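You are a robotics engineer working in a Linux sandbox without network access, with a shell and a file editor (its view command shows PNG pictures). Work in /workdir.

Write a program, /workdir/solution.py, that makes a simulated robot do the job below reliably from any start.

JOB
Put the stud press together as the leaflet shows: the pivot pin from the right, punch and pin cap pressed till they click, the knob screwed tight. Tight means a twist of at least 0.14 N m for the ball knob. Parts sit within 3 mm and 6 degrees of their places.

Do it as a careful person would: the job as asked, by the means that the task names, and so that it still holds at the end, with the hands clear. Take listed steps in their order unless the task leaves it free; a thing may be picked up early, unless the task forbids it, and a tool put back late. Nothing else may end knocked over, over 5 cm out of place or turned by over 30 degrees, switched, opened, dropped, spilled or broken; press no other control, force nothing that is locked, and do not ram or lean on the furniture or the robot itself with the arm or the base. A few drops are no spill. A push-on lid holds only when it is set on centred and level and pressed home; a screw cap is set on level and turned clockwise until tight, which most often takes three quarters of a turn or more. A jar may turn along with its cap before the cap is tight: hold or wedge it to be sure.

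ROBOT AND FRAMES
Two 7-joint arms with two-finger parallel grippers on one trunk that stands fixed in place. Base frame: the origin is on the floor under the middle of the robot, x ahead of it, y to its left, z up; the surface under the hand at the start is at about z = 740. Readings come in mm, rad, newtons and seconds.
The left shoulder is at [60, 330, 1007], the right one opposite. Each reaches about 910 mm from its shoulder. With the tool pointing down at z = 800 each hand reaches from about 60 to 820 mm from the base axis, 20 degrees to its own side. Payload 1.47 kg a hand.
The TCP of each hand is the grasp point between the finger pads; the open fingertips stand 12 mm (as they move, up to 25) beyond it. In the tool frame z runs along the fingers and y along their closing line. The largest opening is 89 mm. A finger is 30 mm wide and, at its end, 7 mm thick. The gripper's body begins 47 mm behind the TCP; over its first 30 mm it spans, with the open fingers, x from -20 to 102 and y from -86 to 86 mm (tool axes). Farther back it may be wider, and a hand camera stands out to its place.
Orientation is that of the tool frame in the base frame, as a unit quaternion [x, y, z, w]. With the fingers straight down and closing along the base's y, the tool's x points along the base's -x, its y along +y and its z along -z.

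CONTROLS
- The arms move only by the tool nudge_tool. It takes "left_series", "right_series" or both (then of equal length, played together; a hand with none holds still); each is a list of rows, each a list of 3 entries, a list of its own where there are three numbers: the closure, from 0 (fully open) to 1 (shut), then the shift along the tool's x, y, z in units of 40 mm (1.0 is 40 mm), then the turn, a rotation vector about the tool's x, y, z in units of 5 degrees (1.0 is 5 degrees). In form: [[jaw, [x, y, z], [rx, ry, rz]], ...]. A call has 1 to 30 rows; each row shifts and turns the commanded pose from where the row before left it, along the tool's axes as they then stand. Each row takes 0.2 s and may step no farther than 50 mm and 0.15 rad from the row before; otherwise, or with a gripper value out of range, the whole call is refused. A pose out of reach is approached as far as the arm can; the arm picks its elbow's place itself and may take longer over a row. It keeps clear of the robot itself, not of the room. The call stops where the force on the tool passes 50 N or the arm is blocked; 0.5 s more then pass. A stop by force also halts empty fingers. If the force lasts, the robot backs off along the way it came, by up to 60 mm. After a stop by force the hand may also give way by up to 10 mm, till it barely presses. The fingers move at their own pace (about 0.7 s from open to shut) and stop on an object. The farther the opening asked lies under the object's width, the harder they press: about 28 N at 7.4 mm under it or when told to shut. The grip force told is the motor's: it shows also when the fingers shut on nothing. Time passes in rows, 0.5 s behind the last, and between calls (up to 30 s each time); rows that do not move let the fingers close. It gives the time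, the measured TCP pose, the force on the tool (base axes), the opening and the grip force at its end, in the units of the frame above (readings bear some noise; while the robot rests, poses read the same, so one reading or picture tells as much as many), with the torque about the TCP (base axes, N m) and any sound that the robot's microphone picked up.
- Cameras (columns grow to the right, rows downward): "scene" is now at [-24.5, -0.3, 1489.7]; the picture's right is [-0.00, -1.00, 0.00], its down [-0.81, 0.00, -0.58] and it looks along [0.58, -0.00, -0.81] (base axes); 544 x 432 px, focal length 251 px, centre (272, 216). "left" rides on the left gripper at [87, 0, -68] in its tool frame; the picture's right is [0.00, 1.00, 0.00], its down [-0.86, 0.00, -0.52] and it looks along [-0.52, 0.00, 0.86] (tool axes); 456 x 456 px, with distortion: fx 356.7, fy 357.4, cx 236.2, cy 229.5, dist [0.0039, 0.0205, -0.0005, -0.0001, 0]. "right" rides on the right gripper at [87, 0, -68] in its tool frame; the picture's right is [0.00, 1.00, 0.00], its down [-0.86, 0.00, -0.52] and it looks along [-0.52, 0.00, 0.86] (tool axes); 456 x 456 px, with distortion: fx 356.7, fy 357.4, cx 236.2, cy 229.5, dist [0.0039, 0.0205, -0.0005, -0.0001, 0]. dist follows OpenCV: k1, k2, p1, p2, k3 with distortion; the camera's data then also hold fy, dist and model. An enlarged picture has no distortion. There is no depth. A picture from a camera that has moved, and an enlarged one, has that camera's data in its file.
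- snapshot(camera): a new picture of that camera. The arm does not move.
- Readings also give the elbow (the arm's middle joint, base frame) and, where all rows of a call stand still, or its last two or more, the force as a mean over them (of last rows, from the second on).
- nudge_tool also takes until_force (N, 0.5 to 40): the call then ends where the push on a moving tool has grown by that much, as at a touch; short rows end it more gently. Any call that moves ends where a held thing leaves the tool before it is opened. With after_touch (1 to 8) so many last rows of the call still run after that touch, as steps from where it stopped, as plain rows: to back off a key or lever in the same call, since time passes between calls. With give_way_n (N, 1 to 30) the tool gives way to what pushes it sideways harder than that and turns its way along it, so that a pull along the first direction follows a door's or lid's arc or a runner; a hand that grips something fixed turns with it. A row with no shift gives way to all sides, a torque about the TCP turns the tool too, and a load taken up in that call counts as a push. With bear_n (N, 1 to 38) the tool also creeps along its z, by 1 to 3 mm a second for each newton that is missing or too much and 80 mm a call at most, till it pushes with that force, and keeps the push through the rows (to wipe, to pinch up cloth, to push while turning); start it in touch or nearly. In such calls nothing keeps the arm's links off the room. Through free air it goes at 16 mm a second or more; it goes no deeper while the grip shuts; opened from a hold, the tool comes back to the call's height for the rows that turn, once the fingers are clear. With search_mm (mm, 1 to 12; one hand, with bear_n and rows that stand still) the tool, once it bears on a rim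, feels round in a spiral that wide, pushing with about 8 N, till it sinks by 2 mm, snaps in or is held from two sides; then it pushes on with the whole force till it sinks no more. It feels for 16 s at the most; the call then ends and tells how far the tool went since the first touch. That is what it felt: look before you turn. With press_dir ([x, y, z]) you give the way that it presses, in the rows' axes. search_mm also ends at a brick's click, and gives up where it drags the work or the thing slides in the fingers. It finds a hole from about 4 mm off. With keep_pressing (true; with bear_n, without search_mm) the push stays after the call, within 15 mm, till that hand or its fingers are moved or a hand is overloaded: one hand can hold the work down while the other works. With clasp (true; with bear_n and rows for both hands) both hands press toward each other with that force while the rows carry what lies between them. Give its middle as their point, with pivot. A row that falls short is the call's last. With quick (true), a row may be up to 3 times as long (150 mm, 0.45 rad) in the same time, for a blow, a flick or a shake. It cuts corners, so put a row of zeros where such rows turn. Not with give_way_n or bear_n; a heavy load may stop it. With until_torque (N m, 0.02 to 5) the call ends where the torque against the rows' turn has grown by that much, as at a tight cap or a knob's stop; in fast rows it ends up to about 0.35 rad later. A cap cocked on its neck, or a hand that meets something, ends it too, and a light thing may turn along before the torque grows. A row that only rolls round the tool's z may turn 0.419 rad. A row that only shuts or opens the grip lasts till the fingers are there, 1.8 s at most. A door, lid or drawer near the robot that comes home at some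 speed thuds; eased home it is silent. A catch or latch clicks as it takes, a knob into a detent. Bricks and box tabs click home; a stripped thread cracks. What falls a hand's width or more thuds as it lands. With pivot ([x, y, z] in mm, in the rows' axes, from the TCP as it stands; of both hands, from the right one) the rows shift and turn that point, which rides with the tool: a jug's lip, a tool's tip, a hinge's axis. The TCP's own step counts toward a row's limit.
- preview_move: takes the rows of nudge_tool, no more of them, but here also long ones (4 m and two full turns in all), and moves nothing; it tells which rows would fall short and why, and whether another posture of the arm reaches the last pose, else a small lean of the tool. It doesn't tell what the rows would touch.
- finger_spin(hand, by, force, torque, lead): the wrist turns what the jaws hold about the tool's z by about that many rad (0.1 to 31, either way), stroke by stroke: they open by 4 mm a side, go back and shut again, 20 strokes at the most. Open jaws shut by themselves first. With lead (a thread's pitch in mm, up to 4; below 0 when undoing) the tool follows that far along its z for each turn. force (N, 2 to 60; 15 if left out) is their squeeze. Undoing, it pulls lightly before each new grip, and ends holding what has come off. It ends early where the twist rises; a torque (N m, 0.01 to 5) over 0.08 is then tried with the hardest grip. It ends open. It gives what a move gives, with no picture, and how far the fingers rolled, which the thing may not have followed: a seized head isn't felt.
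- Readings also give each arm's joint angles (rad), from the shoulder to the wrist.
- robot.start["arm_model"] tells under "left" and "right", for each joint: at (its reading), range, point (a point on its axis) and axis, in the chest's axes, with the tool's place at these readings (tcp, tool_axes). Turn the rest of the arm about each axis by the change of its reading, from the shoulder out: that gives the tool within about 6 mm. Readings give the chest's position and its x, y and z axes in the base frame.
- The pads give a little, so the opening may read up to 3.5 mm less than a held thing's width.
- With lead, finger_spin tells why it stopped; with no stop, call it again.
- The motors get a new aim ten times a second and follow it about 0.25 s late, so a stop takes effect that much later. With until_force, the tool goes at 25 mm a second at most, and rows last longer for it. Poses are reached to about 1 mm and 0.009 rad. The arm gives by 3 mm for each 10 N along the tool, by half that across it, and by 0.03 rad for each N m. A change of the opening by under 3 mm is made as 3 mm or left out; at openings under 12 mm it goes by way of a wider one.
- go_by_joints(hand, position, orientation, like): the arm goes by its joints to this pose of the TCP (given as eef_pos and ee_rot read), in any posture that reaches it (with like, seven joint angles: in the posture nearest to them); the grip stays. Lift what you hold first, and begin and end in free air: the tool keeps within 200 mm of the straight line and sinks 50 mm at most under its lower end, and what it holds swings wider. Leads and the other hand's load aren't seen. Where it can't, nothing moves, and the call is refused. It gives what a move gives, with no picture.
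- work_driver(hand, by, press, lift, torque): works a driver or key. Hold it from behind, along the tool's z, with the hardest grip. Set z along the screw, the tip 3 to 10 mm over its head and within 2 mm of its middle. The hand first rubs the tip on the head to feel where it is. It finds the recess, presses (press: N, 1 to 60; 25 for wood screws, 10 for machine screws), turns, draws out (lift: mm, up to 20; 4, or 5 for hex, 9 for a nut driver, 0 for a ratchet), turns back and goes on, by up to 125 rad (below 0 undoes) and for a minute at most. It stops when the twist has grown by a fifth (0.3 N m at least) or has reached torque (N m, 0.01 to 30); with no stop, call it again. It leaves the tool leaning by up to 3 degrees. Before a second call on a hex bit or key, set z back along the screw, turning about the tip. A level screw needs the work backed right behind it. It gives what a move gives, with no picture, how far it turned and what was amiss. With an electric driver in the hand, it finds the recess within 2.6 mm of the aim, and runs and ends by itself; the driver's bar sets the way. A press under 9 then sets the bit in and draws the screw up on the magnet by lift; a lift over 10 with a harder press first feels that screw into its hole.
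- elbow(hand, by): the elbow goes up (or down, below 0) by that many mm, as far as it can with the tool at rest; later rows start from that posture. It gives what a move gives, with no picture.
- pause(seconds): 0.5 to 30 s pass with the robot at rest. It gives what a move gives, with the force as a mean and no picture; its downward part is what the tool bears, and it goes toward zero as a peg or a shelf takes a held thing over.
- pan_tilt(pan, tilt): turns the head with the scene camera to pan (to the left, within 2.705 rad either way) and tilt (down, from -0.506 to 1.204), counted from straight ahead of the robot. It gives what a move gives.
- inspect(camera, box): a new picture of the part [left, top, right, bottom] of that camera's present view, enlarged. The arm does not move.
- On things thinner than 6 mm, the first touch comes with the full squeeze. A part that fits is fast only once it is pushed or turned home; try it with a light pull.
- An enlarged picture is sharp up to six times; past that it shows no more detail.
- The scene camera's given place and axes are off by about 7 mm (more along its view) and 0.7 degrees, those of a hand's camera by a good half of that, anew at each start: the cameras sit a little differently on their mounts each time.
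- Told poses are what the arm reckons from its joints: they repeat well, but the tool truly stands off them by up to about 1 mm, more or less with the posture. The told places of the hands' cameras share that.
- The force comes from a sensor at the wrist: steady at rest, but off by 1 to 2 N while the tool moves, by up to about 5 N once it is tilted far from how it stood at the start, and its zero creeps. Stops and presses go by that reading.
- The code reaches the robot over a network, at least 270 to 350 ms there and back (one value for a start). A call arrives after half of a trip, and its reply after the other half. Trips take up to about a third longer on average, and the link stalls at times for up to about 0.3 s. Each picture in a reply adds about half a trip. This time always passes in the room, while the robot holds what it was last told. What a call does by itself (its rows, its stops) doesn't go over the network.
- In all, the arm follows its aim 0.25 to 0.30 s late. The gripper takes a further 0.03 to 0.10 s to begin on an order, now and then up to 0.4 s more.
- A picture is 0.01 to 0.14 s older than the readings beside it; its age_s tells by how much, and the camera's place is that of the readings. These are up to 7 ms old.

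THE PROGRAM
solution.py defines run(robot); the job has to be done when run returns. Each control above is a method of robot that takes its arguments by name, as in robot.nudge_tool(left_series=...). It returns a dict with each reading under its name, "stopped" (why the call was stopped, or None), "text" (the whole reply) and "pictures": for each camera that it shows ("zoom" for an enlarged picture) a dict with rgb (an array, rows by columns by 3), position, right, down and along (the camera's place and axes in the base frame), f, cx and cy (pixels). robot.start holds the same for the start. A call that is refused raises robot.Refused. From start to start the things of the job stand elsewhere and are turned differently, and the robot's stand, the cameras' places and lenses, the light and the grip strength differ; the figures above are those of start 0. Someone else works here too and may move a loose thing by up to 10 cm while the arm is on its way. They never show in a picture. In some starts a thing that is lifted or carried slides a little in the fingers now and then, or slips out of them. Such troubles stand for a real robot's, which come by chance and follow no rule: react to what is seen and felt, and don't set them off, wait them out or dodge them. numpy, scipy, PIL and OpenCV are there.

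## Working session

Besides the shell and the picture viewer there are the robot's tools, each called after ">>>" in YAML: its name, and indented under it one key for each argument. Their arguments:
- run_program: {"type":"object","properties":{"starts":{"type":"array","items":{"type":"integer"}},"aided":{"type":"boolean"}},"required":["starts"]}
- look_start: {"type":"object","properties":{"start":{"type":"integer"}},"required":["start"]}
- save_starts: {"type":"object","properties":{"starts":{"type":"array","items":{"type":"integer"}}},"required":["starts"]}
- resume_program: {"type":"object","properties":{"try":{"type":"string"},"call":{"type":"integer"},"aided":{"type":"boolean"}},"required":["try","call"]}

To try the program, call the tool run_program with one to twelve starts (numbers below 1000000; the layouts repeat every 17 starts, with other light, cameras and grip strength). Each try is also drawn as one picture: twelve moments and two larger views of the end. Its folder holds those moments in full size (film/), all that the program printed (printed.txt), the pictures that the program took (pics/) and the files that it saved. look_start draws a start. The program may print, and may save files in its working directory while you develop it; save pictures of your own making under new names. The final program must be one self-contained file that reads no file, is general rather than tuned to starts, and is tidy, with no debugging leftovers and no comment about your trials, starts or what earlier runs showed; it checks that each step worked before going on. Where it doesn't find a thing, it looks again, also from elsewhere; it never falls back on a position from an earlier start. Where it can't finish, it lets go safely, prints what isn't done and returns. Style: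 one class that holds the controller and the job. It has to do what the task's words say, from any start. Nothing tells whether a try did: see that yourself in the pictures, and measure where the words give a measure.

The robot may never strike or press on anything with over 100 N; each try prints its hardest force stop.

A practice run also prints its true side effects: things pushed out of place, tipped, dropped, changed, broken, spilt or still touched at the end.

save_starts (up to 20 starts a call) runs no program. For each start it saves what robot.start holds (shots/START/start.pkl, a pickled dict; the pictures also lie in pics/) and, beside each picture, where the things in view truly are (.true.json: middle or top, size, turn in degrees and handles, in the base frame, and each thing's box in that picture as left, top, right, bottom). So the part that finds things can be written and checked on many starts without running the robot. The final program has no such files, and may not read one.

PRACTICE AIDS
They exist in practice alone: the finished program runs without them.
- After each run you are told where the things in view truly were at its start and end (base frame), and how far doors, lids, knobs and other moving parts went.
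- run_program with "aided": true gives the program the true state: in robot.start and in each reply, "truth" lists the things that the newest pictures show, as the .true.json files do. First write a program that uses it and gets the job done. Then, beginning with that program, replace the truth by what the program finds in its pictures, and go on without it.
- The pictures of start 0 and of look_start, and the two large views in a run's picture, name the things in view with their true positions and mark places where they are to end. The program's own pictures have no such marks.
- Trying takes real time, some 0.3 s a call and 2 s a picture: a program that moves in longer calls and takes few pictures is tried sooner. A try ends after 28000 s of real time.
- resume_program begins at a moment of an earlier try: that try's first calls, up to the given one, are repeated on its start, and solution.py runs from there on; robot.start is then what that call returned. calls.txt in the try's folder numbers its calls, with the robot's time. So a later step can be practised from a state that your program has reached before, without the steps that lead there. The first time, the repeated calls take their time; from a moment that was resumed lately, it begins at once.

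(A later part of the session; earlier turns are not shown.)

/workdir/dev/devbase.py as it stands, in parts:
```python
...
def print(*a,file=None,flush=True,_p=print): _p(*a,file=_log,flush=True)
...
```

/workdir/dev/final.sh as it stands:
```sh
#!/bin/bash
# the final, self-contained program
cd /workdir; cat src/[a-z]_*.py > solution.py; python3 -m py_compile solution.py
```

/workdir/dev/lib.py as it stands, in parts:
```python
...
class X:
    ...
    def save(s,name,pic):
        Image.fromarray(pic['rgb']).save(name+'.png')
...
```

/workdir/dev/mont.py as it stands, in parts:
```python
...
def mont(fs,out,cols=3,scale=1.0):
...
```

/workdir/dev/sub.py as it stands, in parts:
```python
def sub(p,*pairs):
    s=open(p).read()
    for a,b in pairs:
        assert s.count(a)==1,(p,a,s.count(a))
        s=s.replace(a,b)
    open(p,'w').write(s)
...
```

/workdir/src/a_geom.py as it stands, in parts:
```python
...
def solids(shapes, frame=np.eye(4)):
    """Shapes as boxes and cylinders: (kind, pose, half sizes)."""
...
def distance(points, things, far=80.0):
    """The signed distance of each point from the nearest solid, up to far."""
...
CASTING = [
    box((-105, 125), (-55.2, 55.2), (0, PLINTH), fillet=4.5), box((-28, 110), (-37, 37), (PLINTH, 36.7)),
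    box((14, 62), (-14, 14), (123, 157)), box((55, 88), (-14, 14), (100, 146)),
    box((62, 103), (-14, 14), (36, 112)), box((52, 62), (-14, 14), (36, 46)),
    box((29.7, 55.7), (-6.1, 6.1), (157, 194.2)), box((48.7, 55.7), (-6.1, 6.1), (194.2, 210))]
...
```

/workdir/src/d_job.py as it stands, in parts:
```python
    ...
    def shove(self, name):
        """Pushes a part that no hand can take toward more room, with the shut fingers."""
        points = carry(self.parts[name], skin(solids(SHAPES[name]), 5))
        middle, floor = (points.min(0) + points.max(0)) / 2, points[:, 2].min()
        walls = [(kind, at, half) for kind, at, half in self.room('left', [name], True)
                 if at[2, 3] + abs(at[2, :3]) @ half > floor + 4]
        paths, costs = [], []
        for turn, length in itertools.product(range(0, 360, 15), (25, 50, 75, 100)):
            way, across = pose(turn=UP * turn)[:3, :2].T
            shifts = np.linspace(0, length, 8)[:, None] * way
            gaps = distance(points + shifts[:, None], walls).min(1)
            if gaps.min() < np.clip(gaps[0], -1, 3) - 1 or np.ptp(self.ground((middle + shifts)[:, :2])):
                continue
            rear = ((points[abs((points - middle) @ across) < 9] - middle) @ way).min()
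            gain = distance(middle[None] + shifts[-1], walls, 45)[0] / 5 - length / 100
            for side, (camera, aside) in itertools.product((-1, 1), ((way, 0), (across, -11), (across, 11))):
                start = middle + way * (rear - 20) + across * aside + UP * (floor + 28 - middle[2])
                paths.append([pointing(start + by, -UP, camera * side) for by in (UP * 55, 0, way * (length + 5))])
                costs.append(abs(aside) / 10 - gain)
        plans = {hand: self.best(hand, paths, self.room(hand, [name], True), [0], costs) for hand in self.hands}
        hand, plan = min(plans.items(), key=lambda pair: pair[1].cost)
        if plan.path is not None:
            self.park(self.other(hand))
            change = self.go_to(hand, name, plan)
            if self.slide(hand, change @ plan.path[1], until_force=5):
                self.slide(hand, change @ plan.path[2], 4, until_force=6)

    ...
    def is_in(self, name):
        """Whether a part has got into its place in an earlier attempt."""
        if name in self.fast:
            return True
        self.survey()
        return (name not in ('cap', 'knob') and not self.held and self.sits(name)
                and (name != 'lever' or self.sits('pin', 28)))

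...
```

```bash
cd /workdir && cat > /tmp/ed.py <<'EOF'
exec(open('dev/sub.py').read())
sub('src/d_job.py',
("""            gain = distance(middle[None] + shifts[-1], walls, 45)[0] / 5 - length / 100
""","""            end = middle[None] + shifts[-1]
            gain = distance(end, walls, 45)[0] / 5 + distance(end, solids(CASTING, self.frame), 150)[0] / 30
"""),
("costs.append(abs(aside) / 10 - gain)","costs.append(abs(aside) / 10 + length / 100 - gain)"))
EOF
python /tmp/ed.py; export OMP_NUM_THREADS=1; (timeout 550 python dev/kinsim.py 0 1 2 3 4 5 6 7 8 9 10 11 12 13 14 15 16 > /tmp/a.txt 2>&1 &); timeout 500 python dev/kinslip.py 1034,1010,1044 400 ; timeout 400 python dev/kinslip.py 2000 300;  cat /tmp/a.txt
```

```text
ok 1034 knob L10 l0[knob 107 [15, 123]]>[71, 71]l5v[-50, 100]l0[knob 180 [-123, 110]]l0 10 {'no hand can take the knob.': 1}
ok 1010 die L11 l0[die 90 [11, -74]]>[24, -6]>[25, 0]>[75, 0]r6[die 90 [-49, 148]]>[0, 50]l2r7l0[die 120 [-16, -93]]l5r7l0 41 {'no hand can take the die.': 4}
ok 1044 die L4 r0[die 120 [71, -240]]>[25, 0]>[25, 0]>[22, 13]r0[die 0 [-76, -75]]l7[die 120 [-25, -70]]>[-100, 0]r0 20 {'no hand can take the die.': 4}
ok 2000 lever L4 l0[lever -90 [142, -127]]r8l4r0 6 
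ok 2001 ram L0 l1r0 5 
ok 2002 knob L14 l0 3 
ok 2003 ram L13 r1l0[ram 0 [19, 116]]l1r0[ram 0 [95, -82]]r1l0 15 
ok 2004 lever L12 l0[lever 180 [-113, -149]]l0[lever 90 [66, -126]]l6r0 8 {'IK MISS left [   7. -109.  351.]': 1, 'IK MISS left [   7. -110.  366.]': 1, 'IK MISS left [   7. -110.  381.]': 1}
ok 2005 cap L5 l0[cap 90 [66, 91]]>[-72, 19]l11 14 {'no hand can take the cap.': 1}
ok 2006 knob L2 l0[knob 107 [-72, -104]]l5[knob 107 [-64, 79]]>[72, 19]l5v[0, 100]l0 12 {'no hand can take the knob.': 1}
ok 2007 cap L6 l0[cap 180 [81, 162]]l0 10 
ok 2008 knob L11 l0[knob 180 [-119, -120]]r0[knob 180 [-91, -171]]r0 6 
ok 2009 spring L15 l1[spring 180 [-4, 85]]r1 7 
ok 2010 spring L13 l1 4 
ok 2011 cap L12 l0 6 
ok 2012 spring L14 l0[spring 180 [44, 76]]l1[spring 180 [172, 223]]l1 11 
ok 2013 spring L8 l1 4 
ok 2014 knob L6 l0 3 
FAIL 2015 punch L13 r1l5r0[punch 115 [-177, -16]]l0r0!DROP![punch 115 [-97, 86]] 13 {'IK MISS right [-168.   64.  648.]': 1, 'IK MISS right [-171.   59.  662.]': 1, "the punch isn't in its place.": 7}
ok 2016 knob L3 r0 3 
ok 2017 knob L7 l0[knob 180 [-113, 74]]r1 4 
FAIL 2018 punch L5 r1l5r0[punch 90 [21, 84]]r2l5r0l0!DROP![punch 115 [59, -77]] 20 {"the punch isn't in its place.": 7}
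ok 2019 spring L5 l1 4 
FAIL 2020 punch L0 r1l5r0l0!DROP![punch 115 [-41, -93]] 13 {"the punch isn't in its place.": 8}
ok 2021 cap L12 l0[cap 90 [37, 114]]l10[cap 90 [68, 73]]>[-97, 26]l10 18 {'no hand can take the cap.': 1}
ok 2022 spring L12 l1[spring 180 [-77, 168]]l1 7 
ok 2023 die L8 r0[die 0 [-105, -164]]l7r0 8 
ok 2024 lever L4 l0r0[pin 0 [70, -83]]v[-108, -125]l5r0v[90, -195]l0r0 14 
ok 2025 knob L7 l0[knob 180 [-177, 109]]l0 4 
ok 2026 spring L14 l0 4 
ok 2027 die L10 r0[die 90 [-78, -195]]>[-12, -22]r6l7r0 14 {'no hand can take the die.': 1}
ok 2028 ram L9 l3r0[ram 0 [-15, 109]]l1r0[ram 0 [-23, 105]]l1r0 14 
ok 2029 cap L4 l0 5 
ok 2030 ram L1 l1r0[ram 0 [-35, -144]]r1l0 10 
ok 2031 ram L10 l1r0[ram 0 [-101, 81]]l1r0 10 
FAIL 2032 punch L6 r1l5r0l0!DROP![punch 90 [66, 89]] 11 {"the punch isn't in its place.": 8}
ok 2033 die L15 r0[die 90 [35, 117]]>[50, 87]l6r7l0 17 {'no hand can take the die.': 1}
The knob stands a twist of 1.00 N m.
0 die:l0:2 spring:l3:3 ram:l1r0:5 punch:r1l5r0l0:10 lever:l0r0:3 cap:l0:6 knob:l0:3 270 33
The knob stands a twist of 1.00 N m.
1 die:r0:3 spring:r1:4 ram:l1r0:5 punch:r1l5r0l0:11 lever:l0r0:4 cap:l2:5 knob:l0:3 255 35
The knob stands a twist of 1.00 N m.
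2 die:r0:3 spring:l1:4 ram:l1r0:5 punch:r1l5r0l0:13 lever:l2r0:5 cap:l0:6 knob:l0:3 257 38
The knob stands a twist of 1.00 N m.
3 die:l0:3 spring:l1:4 ram:l2r0:4 punch:r1l5r0l0:11 lever:l4r0:4 cap:l0:6 knob:r0:3 262 35
The knob stands a twist of 1.00 N m.
4 die:r0:3 spring:r1:4 ram:l1r0:6 punch:r1l5r0l0:13 lever:l0r0:5 cap:l0:6 knob:l0:3 265 39
The knob stands a twist of 1.00 N m.
5 die:r0:3 spring:l1:4 ram:l1r0:6 punch:r1l5r0l0:12 lever:l2r0:4 cap:l0:6 knob:l0:3 266 38
The knob stands a twist of 1.00 N m.
6 die:l0:3 spring:l1:4 ram:l1r0:6 punch:r1l5r0l0:12 lever:l0r0:4 cap:l0:6 knob:l0:3 261 37
The knob stands a twist of 1.00 N m.
7 die:r0:3 spring:l1:4 ram:l1r0:6 punch:r1l5r0l0:12 lever:l0r0:4 cap:l0:6 knob:l0:3 269 37
The knob stands a twist of 1.00 N m.
8 die:r0:3 spring:l1:4 ram:r2l0:5 punch:r1l5r0l0:12 lever:l0r0:4 cap:l0:6 knob:r0:3 265 37
The knob stands a twist of 1.00 N m.
9 die:r0:3 spring:r1:4 ram:l3r0:5 punch:r1l5r0l0:10 lever:l0r0:4 cap:l0:5 knob:r0:3 273 34
```

```bash
cd /workdir && cat > /tmp/ed.py <<'EOF'
exec(open('dev/sub.py').read())
sub('src/d_job.py',
("""        if name in self.fast:
            return True
""","""        if name in self.fast:
            self.fast.remove(name)  # if the next check fails too, the part has to be looked for
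            return True
"""))
EOF
python /tmp/ed.py; sleep 200; grep -v stands /tmp/a.txt | tail -7; pgrep -f kinsim; dev/final.sh; python -m pyflakes solution.py 2>&1 | head; awk 'length>120' solution.py | wc -l; wc -l solution.py
```

```text
7 die:r0:3 spring:l1:4 ram:l1r0:6 punch:r1l5r0l0:12 lever:l0r0:4 cap:l0:6 knob:l0:3 269 37
8 die:r0:3 spring:l1:4 ram:r2l0:5 punch:r1l5r0l0:12 lever:l0r0:4 cap:l0:6 knob:r0:3 265 37
9 die:r0:3 spring:r1:4 ram:l3r0:5 punch:r1l5r0l0:10 lever:l0r0:4 cap:l0:5 knob:r0:3 273 34
10 die:r0:3 spring:l1:4 ram:l1r0:5 punch:r1l5r0l0:11 lever:l0r0:4 cap:l0:5 knob:l0:3 268 34
11 die:l0:3 spring:l1:4 ram:l3r0:5 punch:r1l5r0l0:11 lever:l0r0:4 cap:l0:6 knob:l0:3 256 34
12 die:l0:3 spring:l1:4 ram:r2l0:5 punch:r1l5r0l0:11 lever:l0r0:4 cap:l0:6 knob:l0:2 253 35
13 die:r3l7r0:12 spring:l1:4 ram:r1l0:6 punch:r1l5r0l0:11 lever:l0r0:4 cap:l0:5 knob:l0:2 283 44
python3.13: No module named pyflakes
0
1831 solution.py
```

>>> run_program:
  starts: [1003,1004,1005,1006,1007]

```text
start 1003: the program ran to its end; ended at 1426 s after 811 calls; force stops 0; side effects: press pin is still touched; picture: runs/052_start1003/film.png
truly, at the start (base frame, mm): cup die middle [450.0, -235.0, 791.0], turned -90.0 degrees; return spring middle [640.0, 61.0, 752.0], turned -87.0 degrees; press ram middle [516.0, 111.0, 797.0], turned -79.0 degrees; press lever middle [477.0, -155.0, 765.0], turned -90.0 degrees; pivot pin middle [560.0, -235.0, 777.0], turned 90.0 degrees; stud punch middle [505.0, -235.0, 792.0], turned -90.0 degrees; pin cap middle [463.0, 137.0, 756.0], turned -43.0 degrees; ball knob middle [403.0, 54.0, 768.0], turned -170.0 degrees; press frame middle [480.0, -40.0, 857.0], turned -90.0 degrees; press board middle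 [475.0, -40.0, 765.0], turned -90.0 degrees; yellow t-shirt middle [410.0, -427.0, 766.0], its own corners (two of the hem, then the upper outer ends) [[466.0, -382.0, 760.0], [464.0, -414.0, 745.0], [407.0, -399.0, 745.0], [464.0, -531.0, 745.0]], the middle of its top edge [376.0, -443.0, 748.0], 23% lying open; folded teal t-shirt middle [485.0, 336.0, 770.0], turned -89.0 degrees; shirt tray middle [520.0, -435.0, 760.0], turned -90.0 degrees; folded teal t-shirt middle [491.0, 342.0, 750.0], turned -91.0 degrees; red t-shirt middle [636.0, -427.0, 767.0], its own corners (two of the hem, then the upper outer ends) [[725.0, -408.0, 746.0], [654.0, -349.0, 759.0], [580.0, -340.0, 755.0], [671.0, -529.0, 745.0]], the middle of its top edge [528.0, -395.0, 758.0], 24% lying open
truly, at the end (base frame, mm): cup die middle [469.0, -43.0, 801.0], turned -58.0 degrees; return spring middle [471.0, -43.0, 920.0], turned 45.0 degrees; press ram middle [470.0, -43.0, 895.0], turned -90.0 degrees; press lever middle [383.0, 564.0, 749.0], turned -163.0 degrees; pivot pin middle [374.0, -424.0, 1102.0], turned -90.0 degrees; pin cap middle [463.0, 137.0, 756.0], turned -43.0 degrees; ball knob middle [403.0, 54.0, 768.0], turned -170.0 degrees; yellow t-shirt middle [410.0, -427.0, 766.0], its own corners (two of the hem, then the upper outer ends) [[466.0, -382.0, 760.0], [464.0, -414.0, 745.0], [407.0, -399.0, 745.0], [464.0, -531.0, 745.0]], the middle of its top edge [376.0, -443.0, 748.0], 23% lying open; folded teal t-shirt middle [488.0, 328.0, 770.0], turned -76.0 degrees; folded teal t-shirt middle [493.0, 340.0, 750.0], turned -91.0 degrees; shirt tray middle [520.0, -435.0, 760.0], turned -90.0 degrees
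At the spring: the spring slipped out.
At the lever: the pin slipped out.
At the lever: 'lever'.
At the lever: no room to lay the pin down.
At the lever: no room to lay the pin down.
At the lever: no room to lay the pin down.
At the lever: no room to lay the pin down.
At the lever: no room to lay the pin down.
At the lever: no room to lay the pin down.
While clearing up: no room to lay the pin down.
Not fitted: lever, pin, cap, knob.

start 1004: the program ran to its end; ended at 1047 s after 545 calls; force stops 0; side effects: none; picture: runs/052_start1004/film.png
truly, at the start (base frame, mm): cup die middle [400.0, -185.0, 791.0], turned -90.0 degrees; return spring middle [308.0, 117.0, 762.0], turned -117.0 degrees; press ram middle [399.0, 244.0, 797.0], turned 9.0 degrees; press lever middle [355.0, -98.0, 765.0], turned -108.0 degrees; pivot pin middle [510.0, -185.0, 777.0], turned 90.0 degrees; stud punch middle [455.0, -185.0, 792.0], turned -90.0 degrees; pin cap middle [276.0, 169.0, 747.0], turned 164.0 degrees; ball knob middle [340.0, 177.0, 768.0], turned -152.0 degrees; press frame middle [430.0, 10.0, 857.0], turned -90.0 degrees; press board middle [425.0, 10.0, 765.0], turned -90.0 degrees; folded teal t-shirt middle [435.0, 386.0, 770.0], turned -89.0 degrees; folded teal t-shirt middle [441.0, 391.0, 750.0], turned -91.0 degrees; yellow t-shirt middle [360.0, -377.0, 766.0], its own corners (two of the hem, then the upper outer ends) [[416.0, -332.0, 760.0], [413.0, -364.0, 745.0], [357.0, -349.0, 745.0], [414.0, -481.0, 745.0]], the middle of its top edge [326.0, -393.0, 748.0], 23% lying open; shirt tray middle [470.0, -385.0, 760.0], turned -90.0 degrees; red t-shirt middle [585.0, -378.0, 767.0], its own corners (two of the hem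, then the upper outer ends) [[674.0, -358.0, 746.0], [604.0, -299.0, 759.0], [530.0, -290.0, 755.0], [620.0, -479.0, 745.0]], the middle of its top edge [478.0, -345.0, 758.0], 24% lying open; stud press leaflet middle [785.0, 255.0, 873.0], turned -107.0 degrees
truly, at the end (base frame, mm): press ram middle [420.0, 9.0, 895.0], turned -160.0 degrees; press lever middle [375.0, 8.0, 958.0], turned -89.0 degrees; pivot pin middle [458.0, 8.0, 954.0], turned 0.0 degrees; pin cap middle [458.0, 32.0, 954.0], turned 0.0 degrees; ball knob middle [293.0, 7.0, 980.0], turned -68.0 degrees; yellow t-shirt middle [360.0, -377.0, 766.0], its own corners (two of the hem, then the upper outer ends) [[416.0, -332.0, 760.0], [413.0, -364.0, 745.0], [357.0, -349.0, 745.0], [414.0, -481.0, 745.0]], the middle of its top edge [326.0, -393.0, 748.0], 23% lying open; folded teal t-shirt middle [435.0, 386.0, 770.0], turned -89.0 degrees; folded teal t-shirt middle [441.0, 391.0, 750.0], turned -91.0 degrees; shirt tray middle [470.0, -385.0, 760.0], turned -90.0 degrees; address label middle [533.0, -635.0, 815.0], turned -90.0 degrees; red t-shirt middle [585.0, -378.0, 767.0], its own corners (two of the hem, then the upper outer ends) [[674.0, -358.0, 746.0], [604.0, -299.0, 759.0], [530.0, -290.0, 755.0], [620.0, -479.0, 745.0]], the middle of its top edge [478.0, -345.0, 758.0], 24% lying open
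The knob stands a twist of 0.23 N m.
The stud press is put together.

start 1005: the program ran to its end; ended at 1140 s after 580 calls; force stops 0; side effects: none; picture: runs/052_start1005/film.png
truly, at the start (base frame, mm): cup die middle [400.0, -185.0, 791.0], turned -90.0 degrees; return spring middle [352.0, 231.0, 762.0], turned -166.0 degrees; press ram middle [461.0, 131.0, 797.0], turned -64.0 degrees; press lever middle [500.0, -122.0, 765.0], turned -85.0 degrees; pivot pin middle [510.0, -185.0, 777.0], turned 90.0 degrees; stud punch middle [455.0, -185.0, 792.0], turned -90.0 degrees; pin cap middle [401.0, 187.0, 756.0], turned -108.0 degrees; ball knob middle [304.0, 104.0, 768.0], turned 15.0 degrees; press frame middle [430.0, 10.0, 857.0], turned -90.0 degrees; press board middle [425.0, 10.0, 765.0], turned -90.0 degrees; yellow t-shirt middle [360.0, -377.0, 766.0], its own corners (two of the hem, then the upper outer ends) [[416.0, -332.0, 760.0], [413.0, -364.0, 745.0], [357.0, -349.0, 745.0], [414.0, -481.0, 745.0]], the middle of its top edge [326.0, -393.0, 748.0], 23% lying open; folded teal t-shirt middle [435.0, 386.0, 770.0], turned -89.0 degrees; folded teal t-shirt middle [441.0, 391.0, 750.0], turned -91.0 degrees; stud press leaflet middle [700.0, 260.0, 873.0], turned -85.0 degrees; shirt tray middle [470.0, -385.0, 760.0], turned -90.0 degrees
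truly, at the end (base frame, mm): return spring middle [423.0, 12.0, 920.0], turned 134.0 degrees; press ram middle [423.0, 12.0, 895.0], turned -145.0 degrees; press lever middle [377.0, 13.0, 958.0], turned -91.0 degrees; pivot pin middle [461.0, 10.0, 954.0], turned -1.0 degrees; pin cap middle [461.0, 34.0, 954.0], turned -1.0 degrees; ball knob middle [295.0, 15.0, 980.0], turned 50.0 degrees; yellow t-shirt middle [360.0, -377.0, 766.0], its own corners (two of the hem, then the upper outer ends) [[416.0, -332.0, 760.0], [413.0, -364.0, 745.0], [357.0, -349.0, 745.0], [414.0, -481.0, 745.0]], the middle of its top edge [326.0, -393.0, 748.0], 23% lying open; folded teal t-shirt middle [435.0, 386.0, 770.0], turned -89.0 degrees; folded teal t-shirt middle [441.0, 391.0, 750.0], turned -91.0 degrees; shirt tray middle [470.0, -385.0, 760.0], turned -90.0 degrees; address label middle [533.0, -635.0, 815.0], turned -90.0 degrees; red t-shirt middle [585.0, -378.0, 767.0], its own corners (two of the hem, then the upper outer ends) [[674.0, -358.0, 746.0], [604.0, -299.0, 759.0], [530.0, -290.0, 755.0], [620.0, -479.0, 745.0]], the middle of its top edge [478.0, -345.0, 758.0], 24% lying open
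At the lever: the pin slipped out.
The knob stands a twist of 0.23 N m.
The stud press is put together.

start 1006: the program ran to its end; ended at 1234 s after 605 calls; force stops 0; side effects: none; picture: runs/052_start1006/film.png
truly, at the start (base frame, mm): cup die middle [450.0, -235.0, 791.0], turned -90.0 degrees; return spring middle [347.0, 101.0, 762.0], turned -147.0 degrees; press ram middle [673.0, 196.0, 752.0], turned 105.0 degrees; press lever middle [425.0, -187.0, 765.0], turned 95.0 degrees; pivot pin middle [560.0, -235.0, 777.0], turned 90.0 degrees; stud punch middle [505.0, -235.0, 792.0], turned -90.0 degrees; pin cap middle [430.0, 110.0, 756.0], turned 60.0 degrees; ball knob middle [483.0, 56.0, 768.0], turned -88.0 degrees; press frame middle [480.0, -40.0, 857.0], turned -90.0 degrees; press board middle [475.0, -40.0, 765.0], turned -90.0 degrees; yellow t-shirt middle [410.0, -427.0, 766.0], its own corners (two of the hem, then the upper outer ends) [[466.0, -382.0, 760.0], [464.0, -414.0, 745.0], [407.0, -399.0, 745.0], [464.0, -531.0, 745.0]], the middle of its top edge [376.0, -443.0, 748.0], 23% lying open; folded teal t-shirt middle [485.0, 336.0, 770.0], turned -89.0 degrees; folded teal t-shirt middle [491.0, 342.0, 750.0], turned -91.0 degrees; shirt tray middle [520.0, -435.0, 760.0], turned -90.0 degrees; red t-shirt middle [636.0, -427.0, 767.0], its own corners (two of the hem, then the upper outer ends) [[725.0, -408.0, 746.0], [654.0, -349.0, 759.0], [580.0, -340.0, 755.0], [671.0, -529.0, 745.0]], the middle of its top edge [528.0, -395.0, 758.0], 24% lying open
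truly, at the end (base frame, mm): return spring middle [470.0, -42.0, 920.0], turned -116.0 degrees; press ram middle [470.0, -42.0, 895.0], turned -86.0 degrees; press lever middle [425.0, -43.0, 958.0], turned -89.0 degrees; pivot pin middle [509.0, -43.0, 954.0], turned 1.0 degrees; pin cap middle [508.0, -19.0, 954.0], turned -179.0 degrees; ball knob middle [343.0, -44.0, 980.0], turned -21.0 degrees; yellow t-shirt middle [410.0, -427.0, 766.0], its own corners (two of the hem, then the upper outer ends) [[466.0, -382.0, 760.0], [464.0, -414.0, 745.0], [407.0, -399.0, 745.0], [464.0, -531.0, 745.0]], the middle of its top edge [376.0, -443.0, 748.0], 23% lying open; folded teal t-shirt middle [485.0, 336.0, 770.0], turned -89.0 degrees; folded teal t-shirt middle [491.0, 342.0, 750.0], turned -91.0 degrees; shirt tray middle [520.0, -435.0, 760.0], turned -90.0 degrees
At the ram: no hand can take the ram.
At the lever: the lever slipped out.
The knob stands a twist of 0.24 N m.
The stud press is put together.

start 1007: the program ran to its end; ended at 1125 s after 557 calls; force stops 0; side effects: none; picture: runs/052_start1007/film.png
truly, at the start (base frame, mm): cup die middle [400.0, -135.0, 791.0], turned -90.0 degrees; return spring middle [301.0, 283.0, 762.0], turned -23.0 degrees; press ram middle [539.0, 207.0, 797.0], turned -136.0 degrees; press lever middle [427.0, -55.0, 765.0], turned -90.0 degrees; pivot pin middle [510.0, -135.0, 777.0], turned 90.0 degrees; stud punch middle [455.0, -135.0, 792.0], turned -90.0 degrees; pin cap middle [415.0, 288.0, 756.0], turned 16.0 degrees; ball knob middle [432.0, 239.0, 768.0], turned 162.0 degrees; press frame middle [430.0, 60.0, 857.0], turned -90.0 degrees; press board middle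 [425.0, 60.0, 765.0], turned -90.0 degrees; yellow t-shirt middle [360.0, -327.0, 766.0], its own corners (two of the hem, then the upper outer ends) [[416.0, -282.0, 760.0], [414.0, -314.0, 745.0], [357.0, -299.0, 745.0], [414.0, -431.0, 745.0]], the middle of its top edge [326.0, -343.0, 748.0], 23% lying open; shirt tray middle [470.0, -335.0, 760.0], turned -90.0 degrees
truly, at the end (base frame, mm): return spring middle [421.0, 63.0, 920.0], turned -49.0 degrees; press ram middle [421.0, 63.0, 895.0], turned -8.0 degrees; press lever middle [375.0, 62.0, 958.0], turned -88.0 degrees; pivot pin middle [459.0, 63.0, 954.0], turned 2.0 degrees; pin cap middle [458.0, 87.0, 954.0], turned 2.0 degrees; ball knob middle [293.0, 60.0, 980.0], turned 166.0 degrees; folded teal t-shirt middle [435.0, 436.0, 770.0], turned -89.0 degrees; yellow t-shirt middle [360.0, -327.0, 766.0], its own corners (two of the hem, then the upper outer ends) [[416.0, -282.0, 760.0], [414.0, -314.0, 745.0], [357.0, -299.0, 745.0], [414.0, -431.0, 745.0]], the middle of its top edge [326.0, -343.0, 748.0], 23% lying open; folded teal t-shirt middle [441.0, 442.0, 750.0], turned -91.0 degrees; address label middle [533.0, -585.0, 815.0], turned -90.0 degrees; shirt tray middle [470.0, -335.0, 760.0], turned -90.0 degrees; brown mailer left inner wall middle [365.0, -631.0, 741.0], turned to 0.0 degrees (shut 90.0, open 0.0); red t-shirt middle [585.0, -327.0, 767.0], its own corners (two of the hem, then the upper outer ends) [[675.0, -308.0, 746.0], [604.0, -249.0, 759.0], [530.0, -240.0, 755.0], [621.0, -429.0, 745.0]], the middle of its top edge [478.0, -295.0, 758.0], 24% lying open; label feeder middle [576.0, -585.0, 777.0], turned -90.0 degrees
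truly, parts that move: brown mailer left inner wall turns from 90 (shut) to 0 (open) degrees: 0 at the start, 0 to 0 on the way, 0 at the end
At the cap: the cap doesn't go in.
The knob stands a twist of 0.24 N m.
The stud press is put together.
```

View /workdir/runs/052_start1003/film.png

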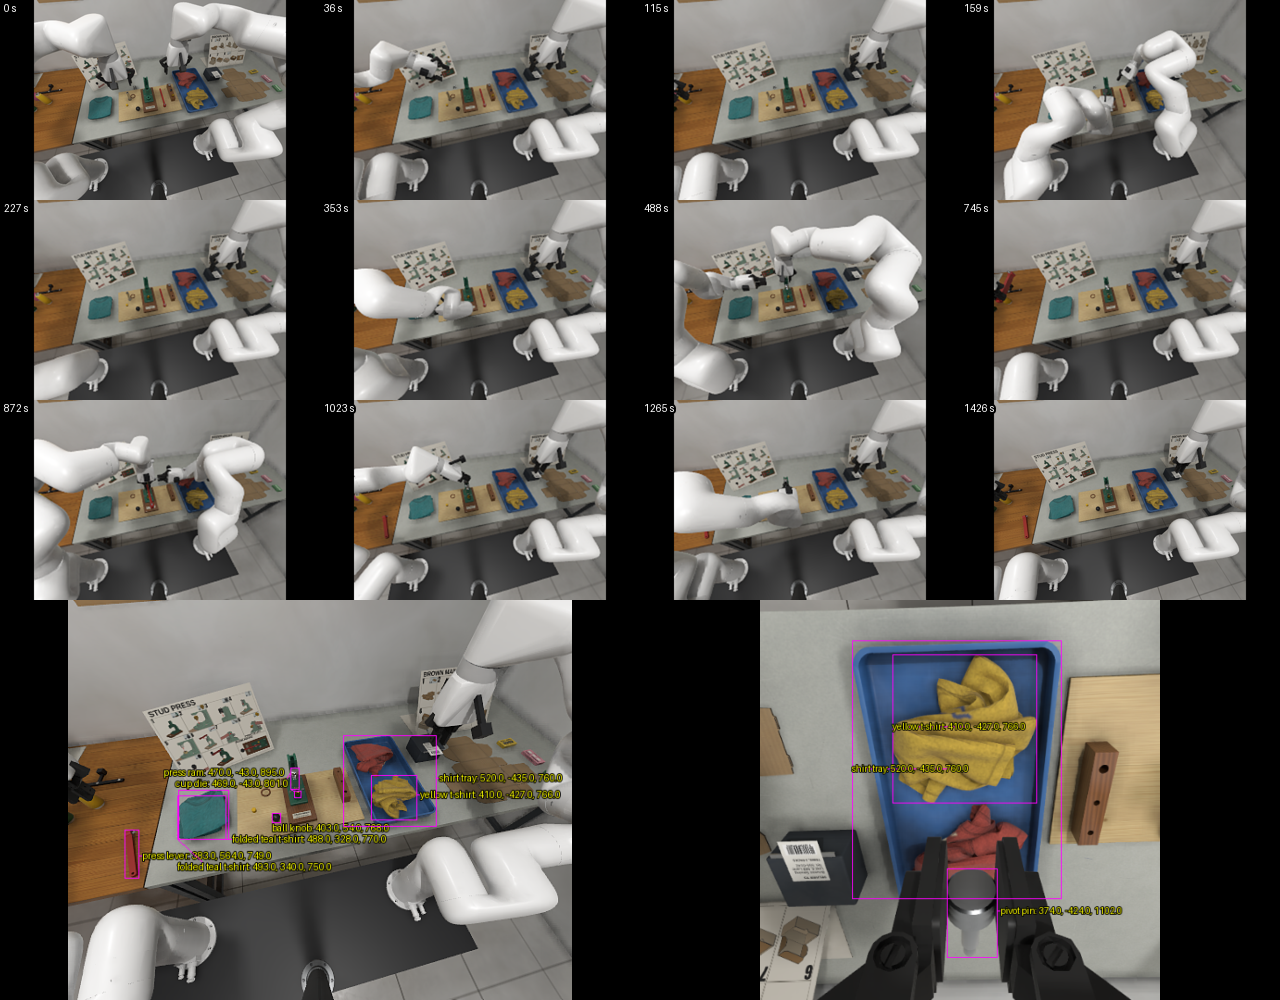

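```bash
cd /workdir/runs/052_start1003; ls; ls pics | wc -l; sed -n 1,3p calls.txt | cut -c1-300; grep -n -i "left the\|slip\|thud\|stopp" calls.txt | cut -c1-260 | head -40
```

```text
calls.txt
film
film.png
pics
printed.txt
solution.py
520
1 1.0 s nudge_tool
2 3.2 s go_by_joints
3 4.3 s nudge_tool
```

```bash
cd /workdir/runs/052_start1003; awk '$2>690 && $2<1060 {printf "%s:%s:%s ", $1,int($2),substr($4,1,2)}' calls.txt; echo; ls pics | grep png | sed -n '150,215p' | tr '\n' ' '; cat ../../dev/mont.py; cat ../../dev/e8.py
```

```text
379:690:in 380:690:in 381:691:in 382:694:nu 383:695:nu 384:697:nu 385:697:in 386:698:in 387:698:in 388:705:nu 389:706:in 390:706:in 391:707:in 392:710:nu 393:712:nu 394:714:go 395:714:in 396:716:nu 397:719:nu 398:720:nu 399:722:nu 400:723:nu 401:726:nu 402:729:nu 403:730:go 404:733:go 405:735:go 406:737:go 407:739:go 408:742:go 409:745:go 410:745:in 411:746:in 412:747:in 413:748:in 414:748:in 415:750:go 416:751:in 417:751:in 418:752:in 419:752:in 420:753:in 421:756:go 422:758:go 423:760:go 424:760:in 425:761:in 426:761:in 427:762:in 428:764:go 429:766:go 430:769:go 431:777:go 432:779:go 433:781:go 434:783:go 435:783:in 436:785:nu 437:788:go 438:790:go 439:792:go 440:792:in 441:793:in 442:793:in 443:794:in 444:797:nu 445:797:in 446:798:in 447:798:in 448:801:nu 449:803:nu 450:804:nu 451:805:in 452:805:in 453:806:in 454:813:nu 455:813:in 456:814:in 457:814:in 458:817:nu 459:819:nu 460:821:go 461:822:in 462:823:nu 463:826:nu 464:827:nu 465:830:nu 466:832:go 467:835:go 468:835:in 469:837:nu 470:837:in 471:838:in 472:838:in 473:841:nu 474:841:in 475:842:in 476:842:in 477:845:nu 478:846:nu 479:849:nu 480:850:nu 481:851:nu 482:855:nu 483:856:nu 484:857:nu 485:863:nu 486:865:nu 487:867:nu 488:870:nu 489:871:in 490:871:in 491:872:in 492:875:nu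 493:880:go 494:882:go 495:884:go 496:887:go 497:889:go 498:890:go 499:892:go 500:892:in 501:894:nu 502:896:go 503:899:go 504:900:go 505:901:in 506:901:in 507:902:in 508:904:nu 509:906:nu 510:908:nu 511:909:nu 512:911:nu 513:914:go 514:917:go 515:919:go 516:920:nu 517:922:go 518:925:go 519:925:in 520:926:in 521:926:in 522:928:nu 523:931:nu 524:932:nu 525:934:nu 526:935:nu 527:937:go 528:939:go 529:942:go 530:944:go 531:945:nu 532:948:go 533:949:in 534:949:in 535:950:in 536:951:in 537:953:nu 538:953:in 539:954:in 540:955:in 541:957:nu 542:958:nu 543:961:nu 544:962:nu 545:963:nu 546:970:nu 547:972:nu 548:974:nu 549:975:nu 550:979:nu 551:982:nu 552:984:go 553:986:go 554:988:go 555:991:go 556:994:go 557:994:in 558:996:nu 559:999:go 560:1001:go 561:1001:in 562:1004:go 563:1004:in 564:1005:in 565:1006:in 566:1006:in 567:1008:nu 568:1011:nu 569:1012:nu 570:1013:nu 571:1015:nu 572:1019:go 573:1021:go 574:1023:go 575:1024:nu 576:1027:go 577:1029:go 578:1030:go 579:1034:go 580:1034:in 581:1035:in 582:1035:in 583:1036:in 584:1038:nu 585:1040:nu 586:1042:nu 587:1043:nu 588:1045:nu 589:1048:nu 590:1049:go 591:1052:go 592:1055:go 593:1057:go 594:1059:go 
465_zoom.png 466_zoom.png 467_zoom.png 468_zoom.png 469_zoom.png 473_zoom.png 474_zoom.png 475_zoom.png 476_zoom.png 484_zoom.png 490_zoom.png 491_zoom.png 492_zoom.png 493_zoom.png 495_zoom.png 496_zoom.png 497_zoom.png 501_zoom.png 502_zoom.png 503_zoom.png 505_zoom.png 506_zoom.png 507_zoom.png 511_zoom.png 519_zoom.png 521_zoom.png 522_zoom.png 523_zoom.png 525_zoom.png 526_zoom.png 527_zoom.png 540_zoom.png 541_zoom.png 543_zoom.png 552_zoom.png 557_zoom.png 558_zoom.png 559_zoom.png 572_zoom.png 573_zoom.png 574_zoom.png 586_zoom.png 587_zoom.png 588_zoom.png 589_zoom.png 591_zoom.png 592_zoom.png 593_zoom.png 611_zoom.png 615_zoom.png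 617_zoom.png 618_zoom.png 619_zoom.png 620_zoom.png 639_zoom.png 640_zoom.png 641_zoom.png 642_zoom.png 655_zoom.png 659_zoom.png 661_zoom.png 662_zoom.png 663_zoom.png 674_zoom.png 675_zoom.png 676_zoom.png import sys,glob
from PIL import Image, ImageDraw
def mont(fs,out,cols=3,scale=1.0):
    ims=[Image.open(f).convert('RGB') for f in fs]
    ims=[m.resize((int(m.width*scale),int(m.height*scale))) for m in ims]
    w=max(m.width for m in ims);h=max(m.height for m in ims)
    rows=(len(ims)+cols-1)//cols
    W=Image.new('RGB',(w*cols,h*rows))
    for i,m in enumerate(ims):
        ImageDraw.Draw(m).text((3,3),fs[i].split('/')[-1][:-4],fill=(255,255,0))
        W.paste(m,((i%cols)*w,(i//cols)*h))
    W.save(out)
if __name__=='__main__':
    mont(sys.argv[4:],sys.argv[1],int(sys.argv[2]),float(sys.argv[3]))
def run(robot):
    s=Dev(robot)
    if 'truth' in robot.start: s.S0=s.true_station()
    s.run()
```

```bash
cd /workdir/runs/052_start1003; python - <<'EOF'
import glob,os,sys
sys.path.insert(0,'/workdir/dev')
from mont import mont
calls=[l.split() for l in open('calls.txt')]
ins=[int(c[0]) for c in calls if c[3]=='inspect']
pics=sorted(glob.glob('pics/*_zoom.png'),key=lambda f:int(os.path.basename(f).split('_')[0]))
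print(len(ins),len(pics))
m=dict(zip(ins,pics))
sel=[c for c in ins if 470<=c<=540]
print([(c,os.path.basename(m[c])[:3]) for c in sel])
mont([m[c] for c in sel][:24],'/tmp/m.png',6,0.45)
EOF
```

```text
257 257
[(470, '521'), (471, '522'), (472, '523'), (474, '525'), (475, '526'), (476, '527'), (489, '540'), (490, '541'), (491, '543'), (500, '552'), (505, '557'), (506, '558'), (507, '559'), (519, '572'), (520, '573'), (521, '574'), (533, '586'), (534, '587'), (535, '588'), (536, '589'), (538, '591'), (539, '592'), (540, '593')]
```

View /tmp/m.png

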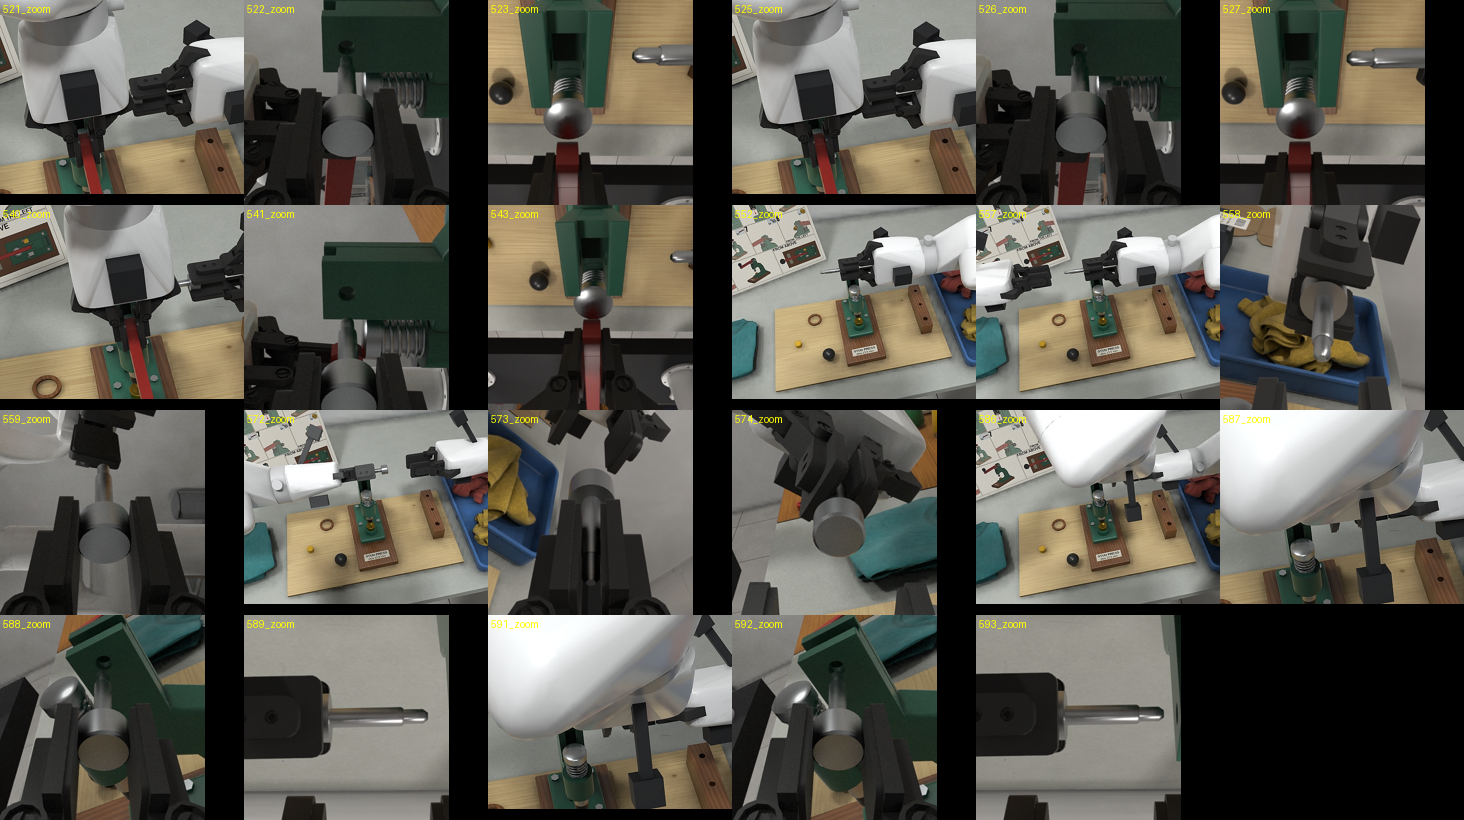

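```bash
cd /workdir/runs/052_start1003; awk '$2>640 && $2<695 {printf "%s:%s:%s ", $1,int($2),substr($4,1,2)}' calls.txt; cat > /workdir/dev/pm.py <<'EOF'
# pm.py run-dir first last cols scale : montage of the pictures of these calls
import glob,os,sys
sys.path.insert(0,'/workdir/dev')
from PIL import Image, ImageDraw
d=sys.argv[1]; a,b,cols,sc=int(sys.argv[2]),int(sys.argv[3]),int(sys.argv[4]),float(sys.argv[5])
calls=[l.split() for l in open(d+'/calls.txt')]
ins=[int(c[0]) for c in calls if c[3]=='inspect']
pics=sorted(glob.glob(d+'/pics/*_zoom.png'),key=lambda f:int(os.path.basename(f).split('_')[0]))
m=dict(zip(ins,pics)); sel=[c for c in ins if a<=c<=b]
ims=[Image.open(m[c]).convert('RGB') for c in sel]; ims=[i.resize((int(i.width*sc),int(i.height*sc))) for i in ims]
w=max(i.width for i in ims);h=max(i.height for i in ims); W=Image.new('RGB',(w*cols,h*((len(ims)+cols-1)//cols)))
for k,i in enumerate(ims): ImageDraw.Draw(i).text((3,3),str(sel[k]),fill=(255,255,0)); W.paste(i,((k%cols)*w,(k//cols)*h))
W.save('/tmp/m.png'); print(len(sel))
EOF
python /workdir/dev/pm.py . 355 396 6 0.45
```

```text
349:640:go 350:643:go 351:645:go 352:648:go 353:648:in 354:651:nu 355:653:go 356:655:go 357:657:go 358:659:go 359:659:in 360:660:in 361:661:go 362:662:in 363:664:nu 364:666:nu 365:667:nu 366:670:nu 367:672:go 368:674:go 369:675:nu 370:678:go 371:680:go 372:682:go 373:684:go 374:684:in 375:685:in 376:686:in 377:686:in 378:689:nu 379:690:in 380:690:in 381:691:in 382:694:nu 17
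```

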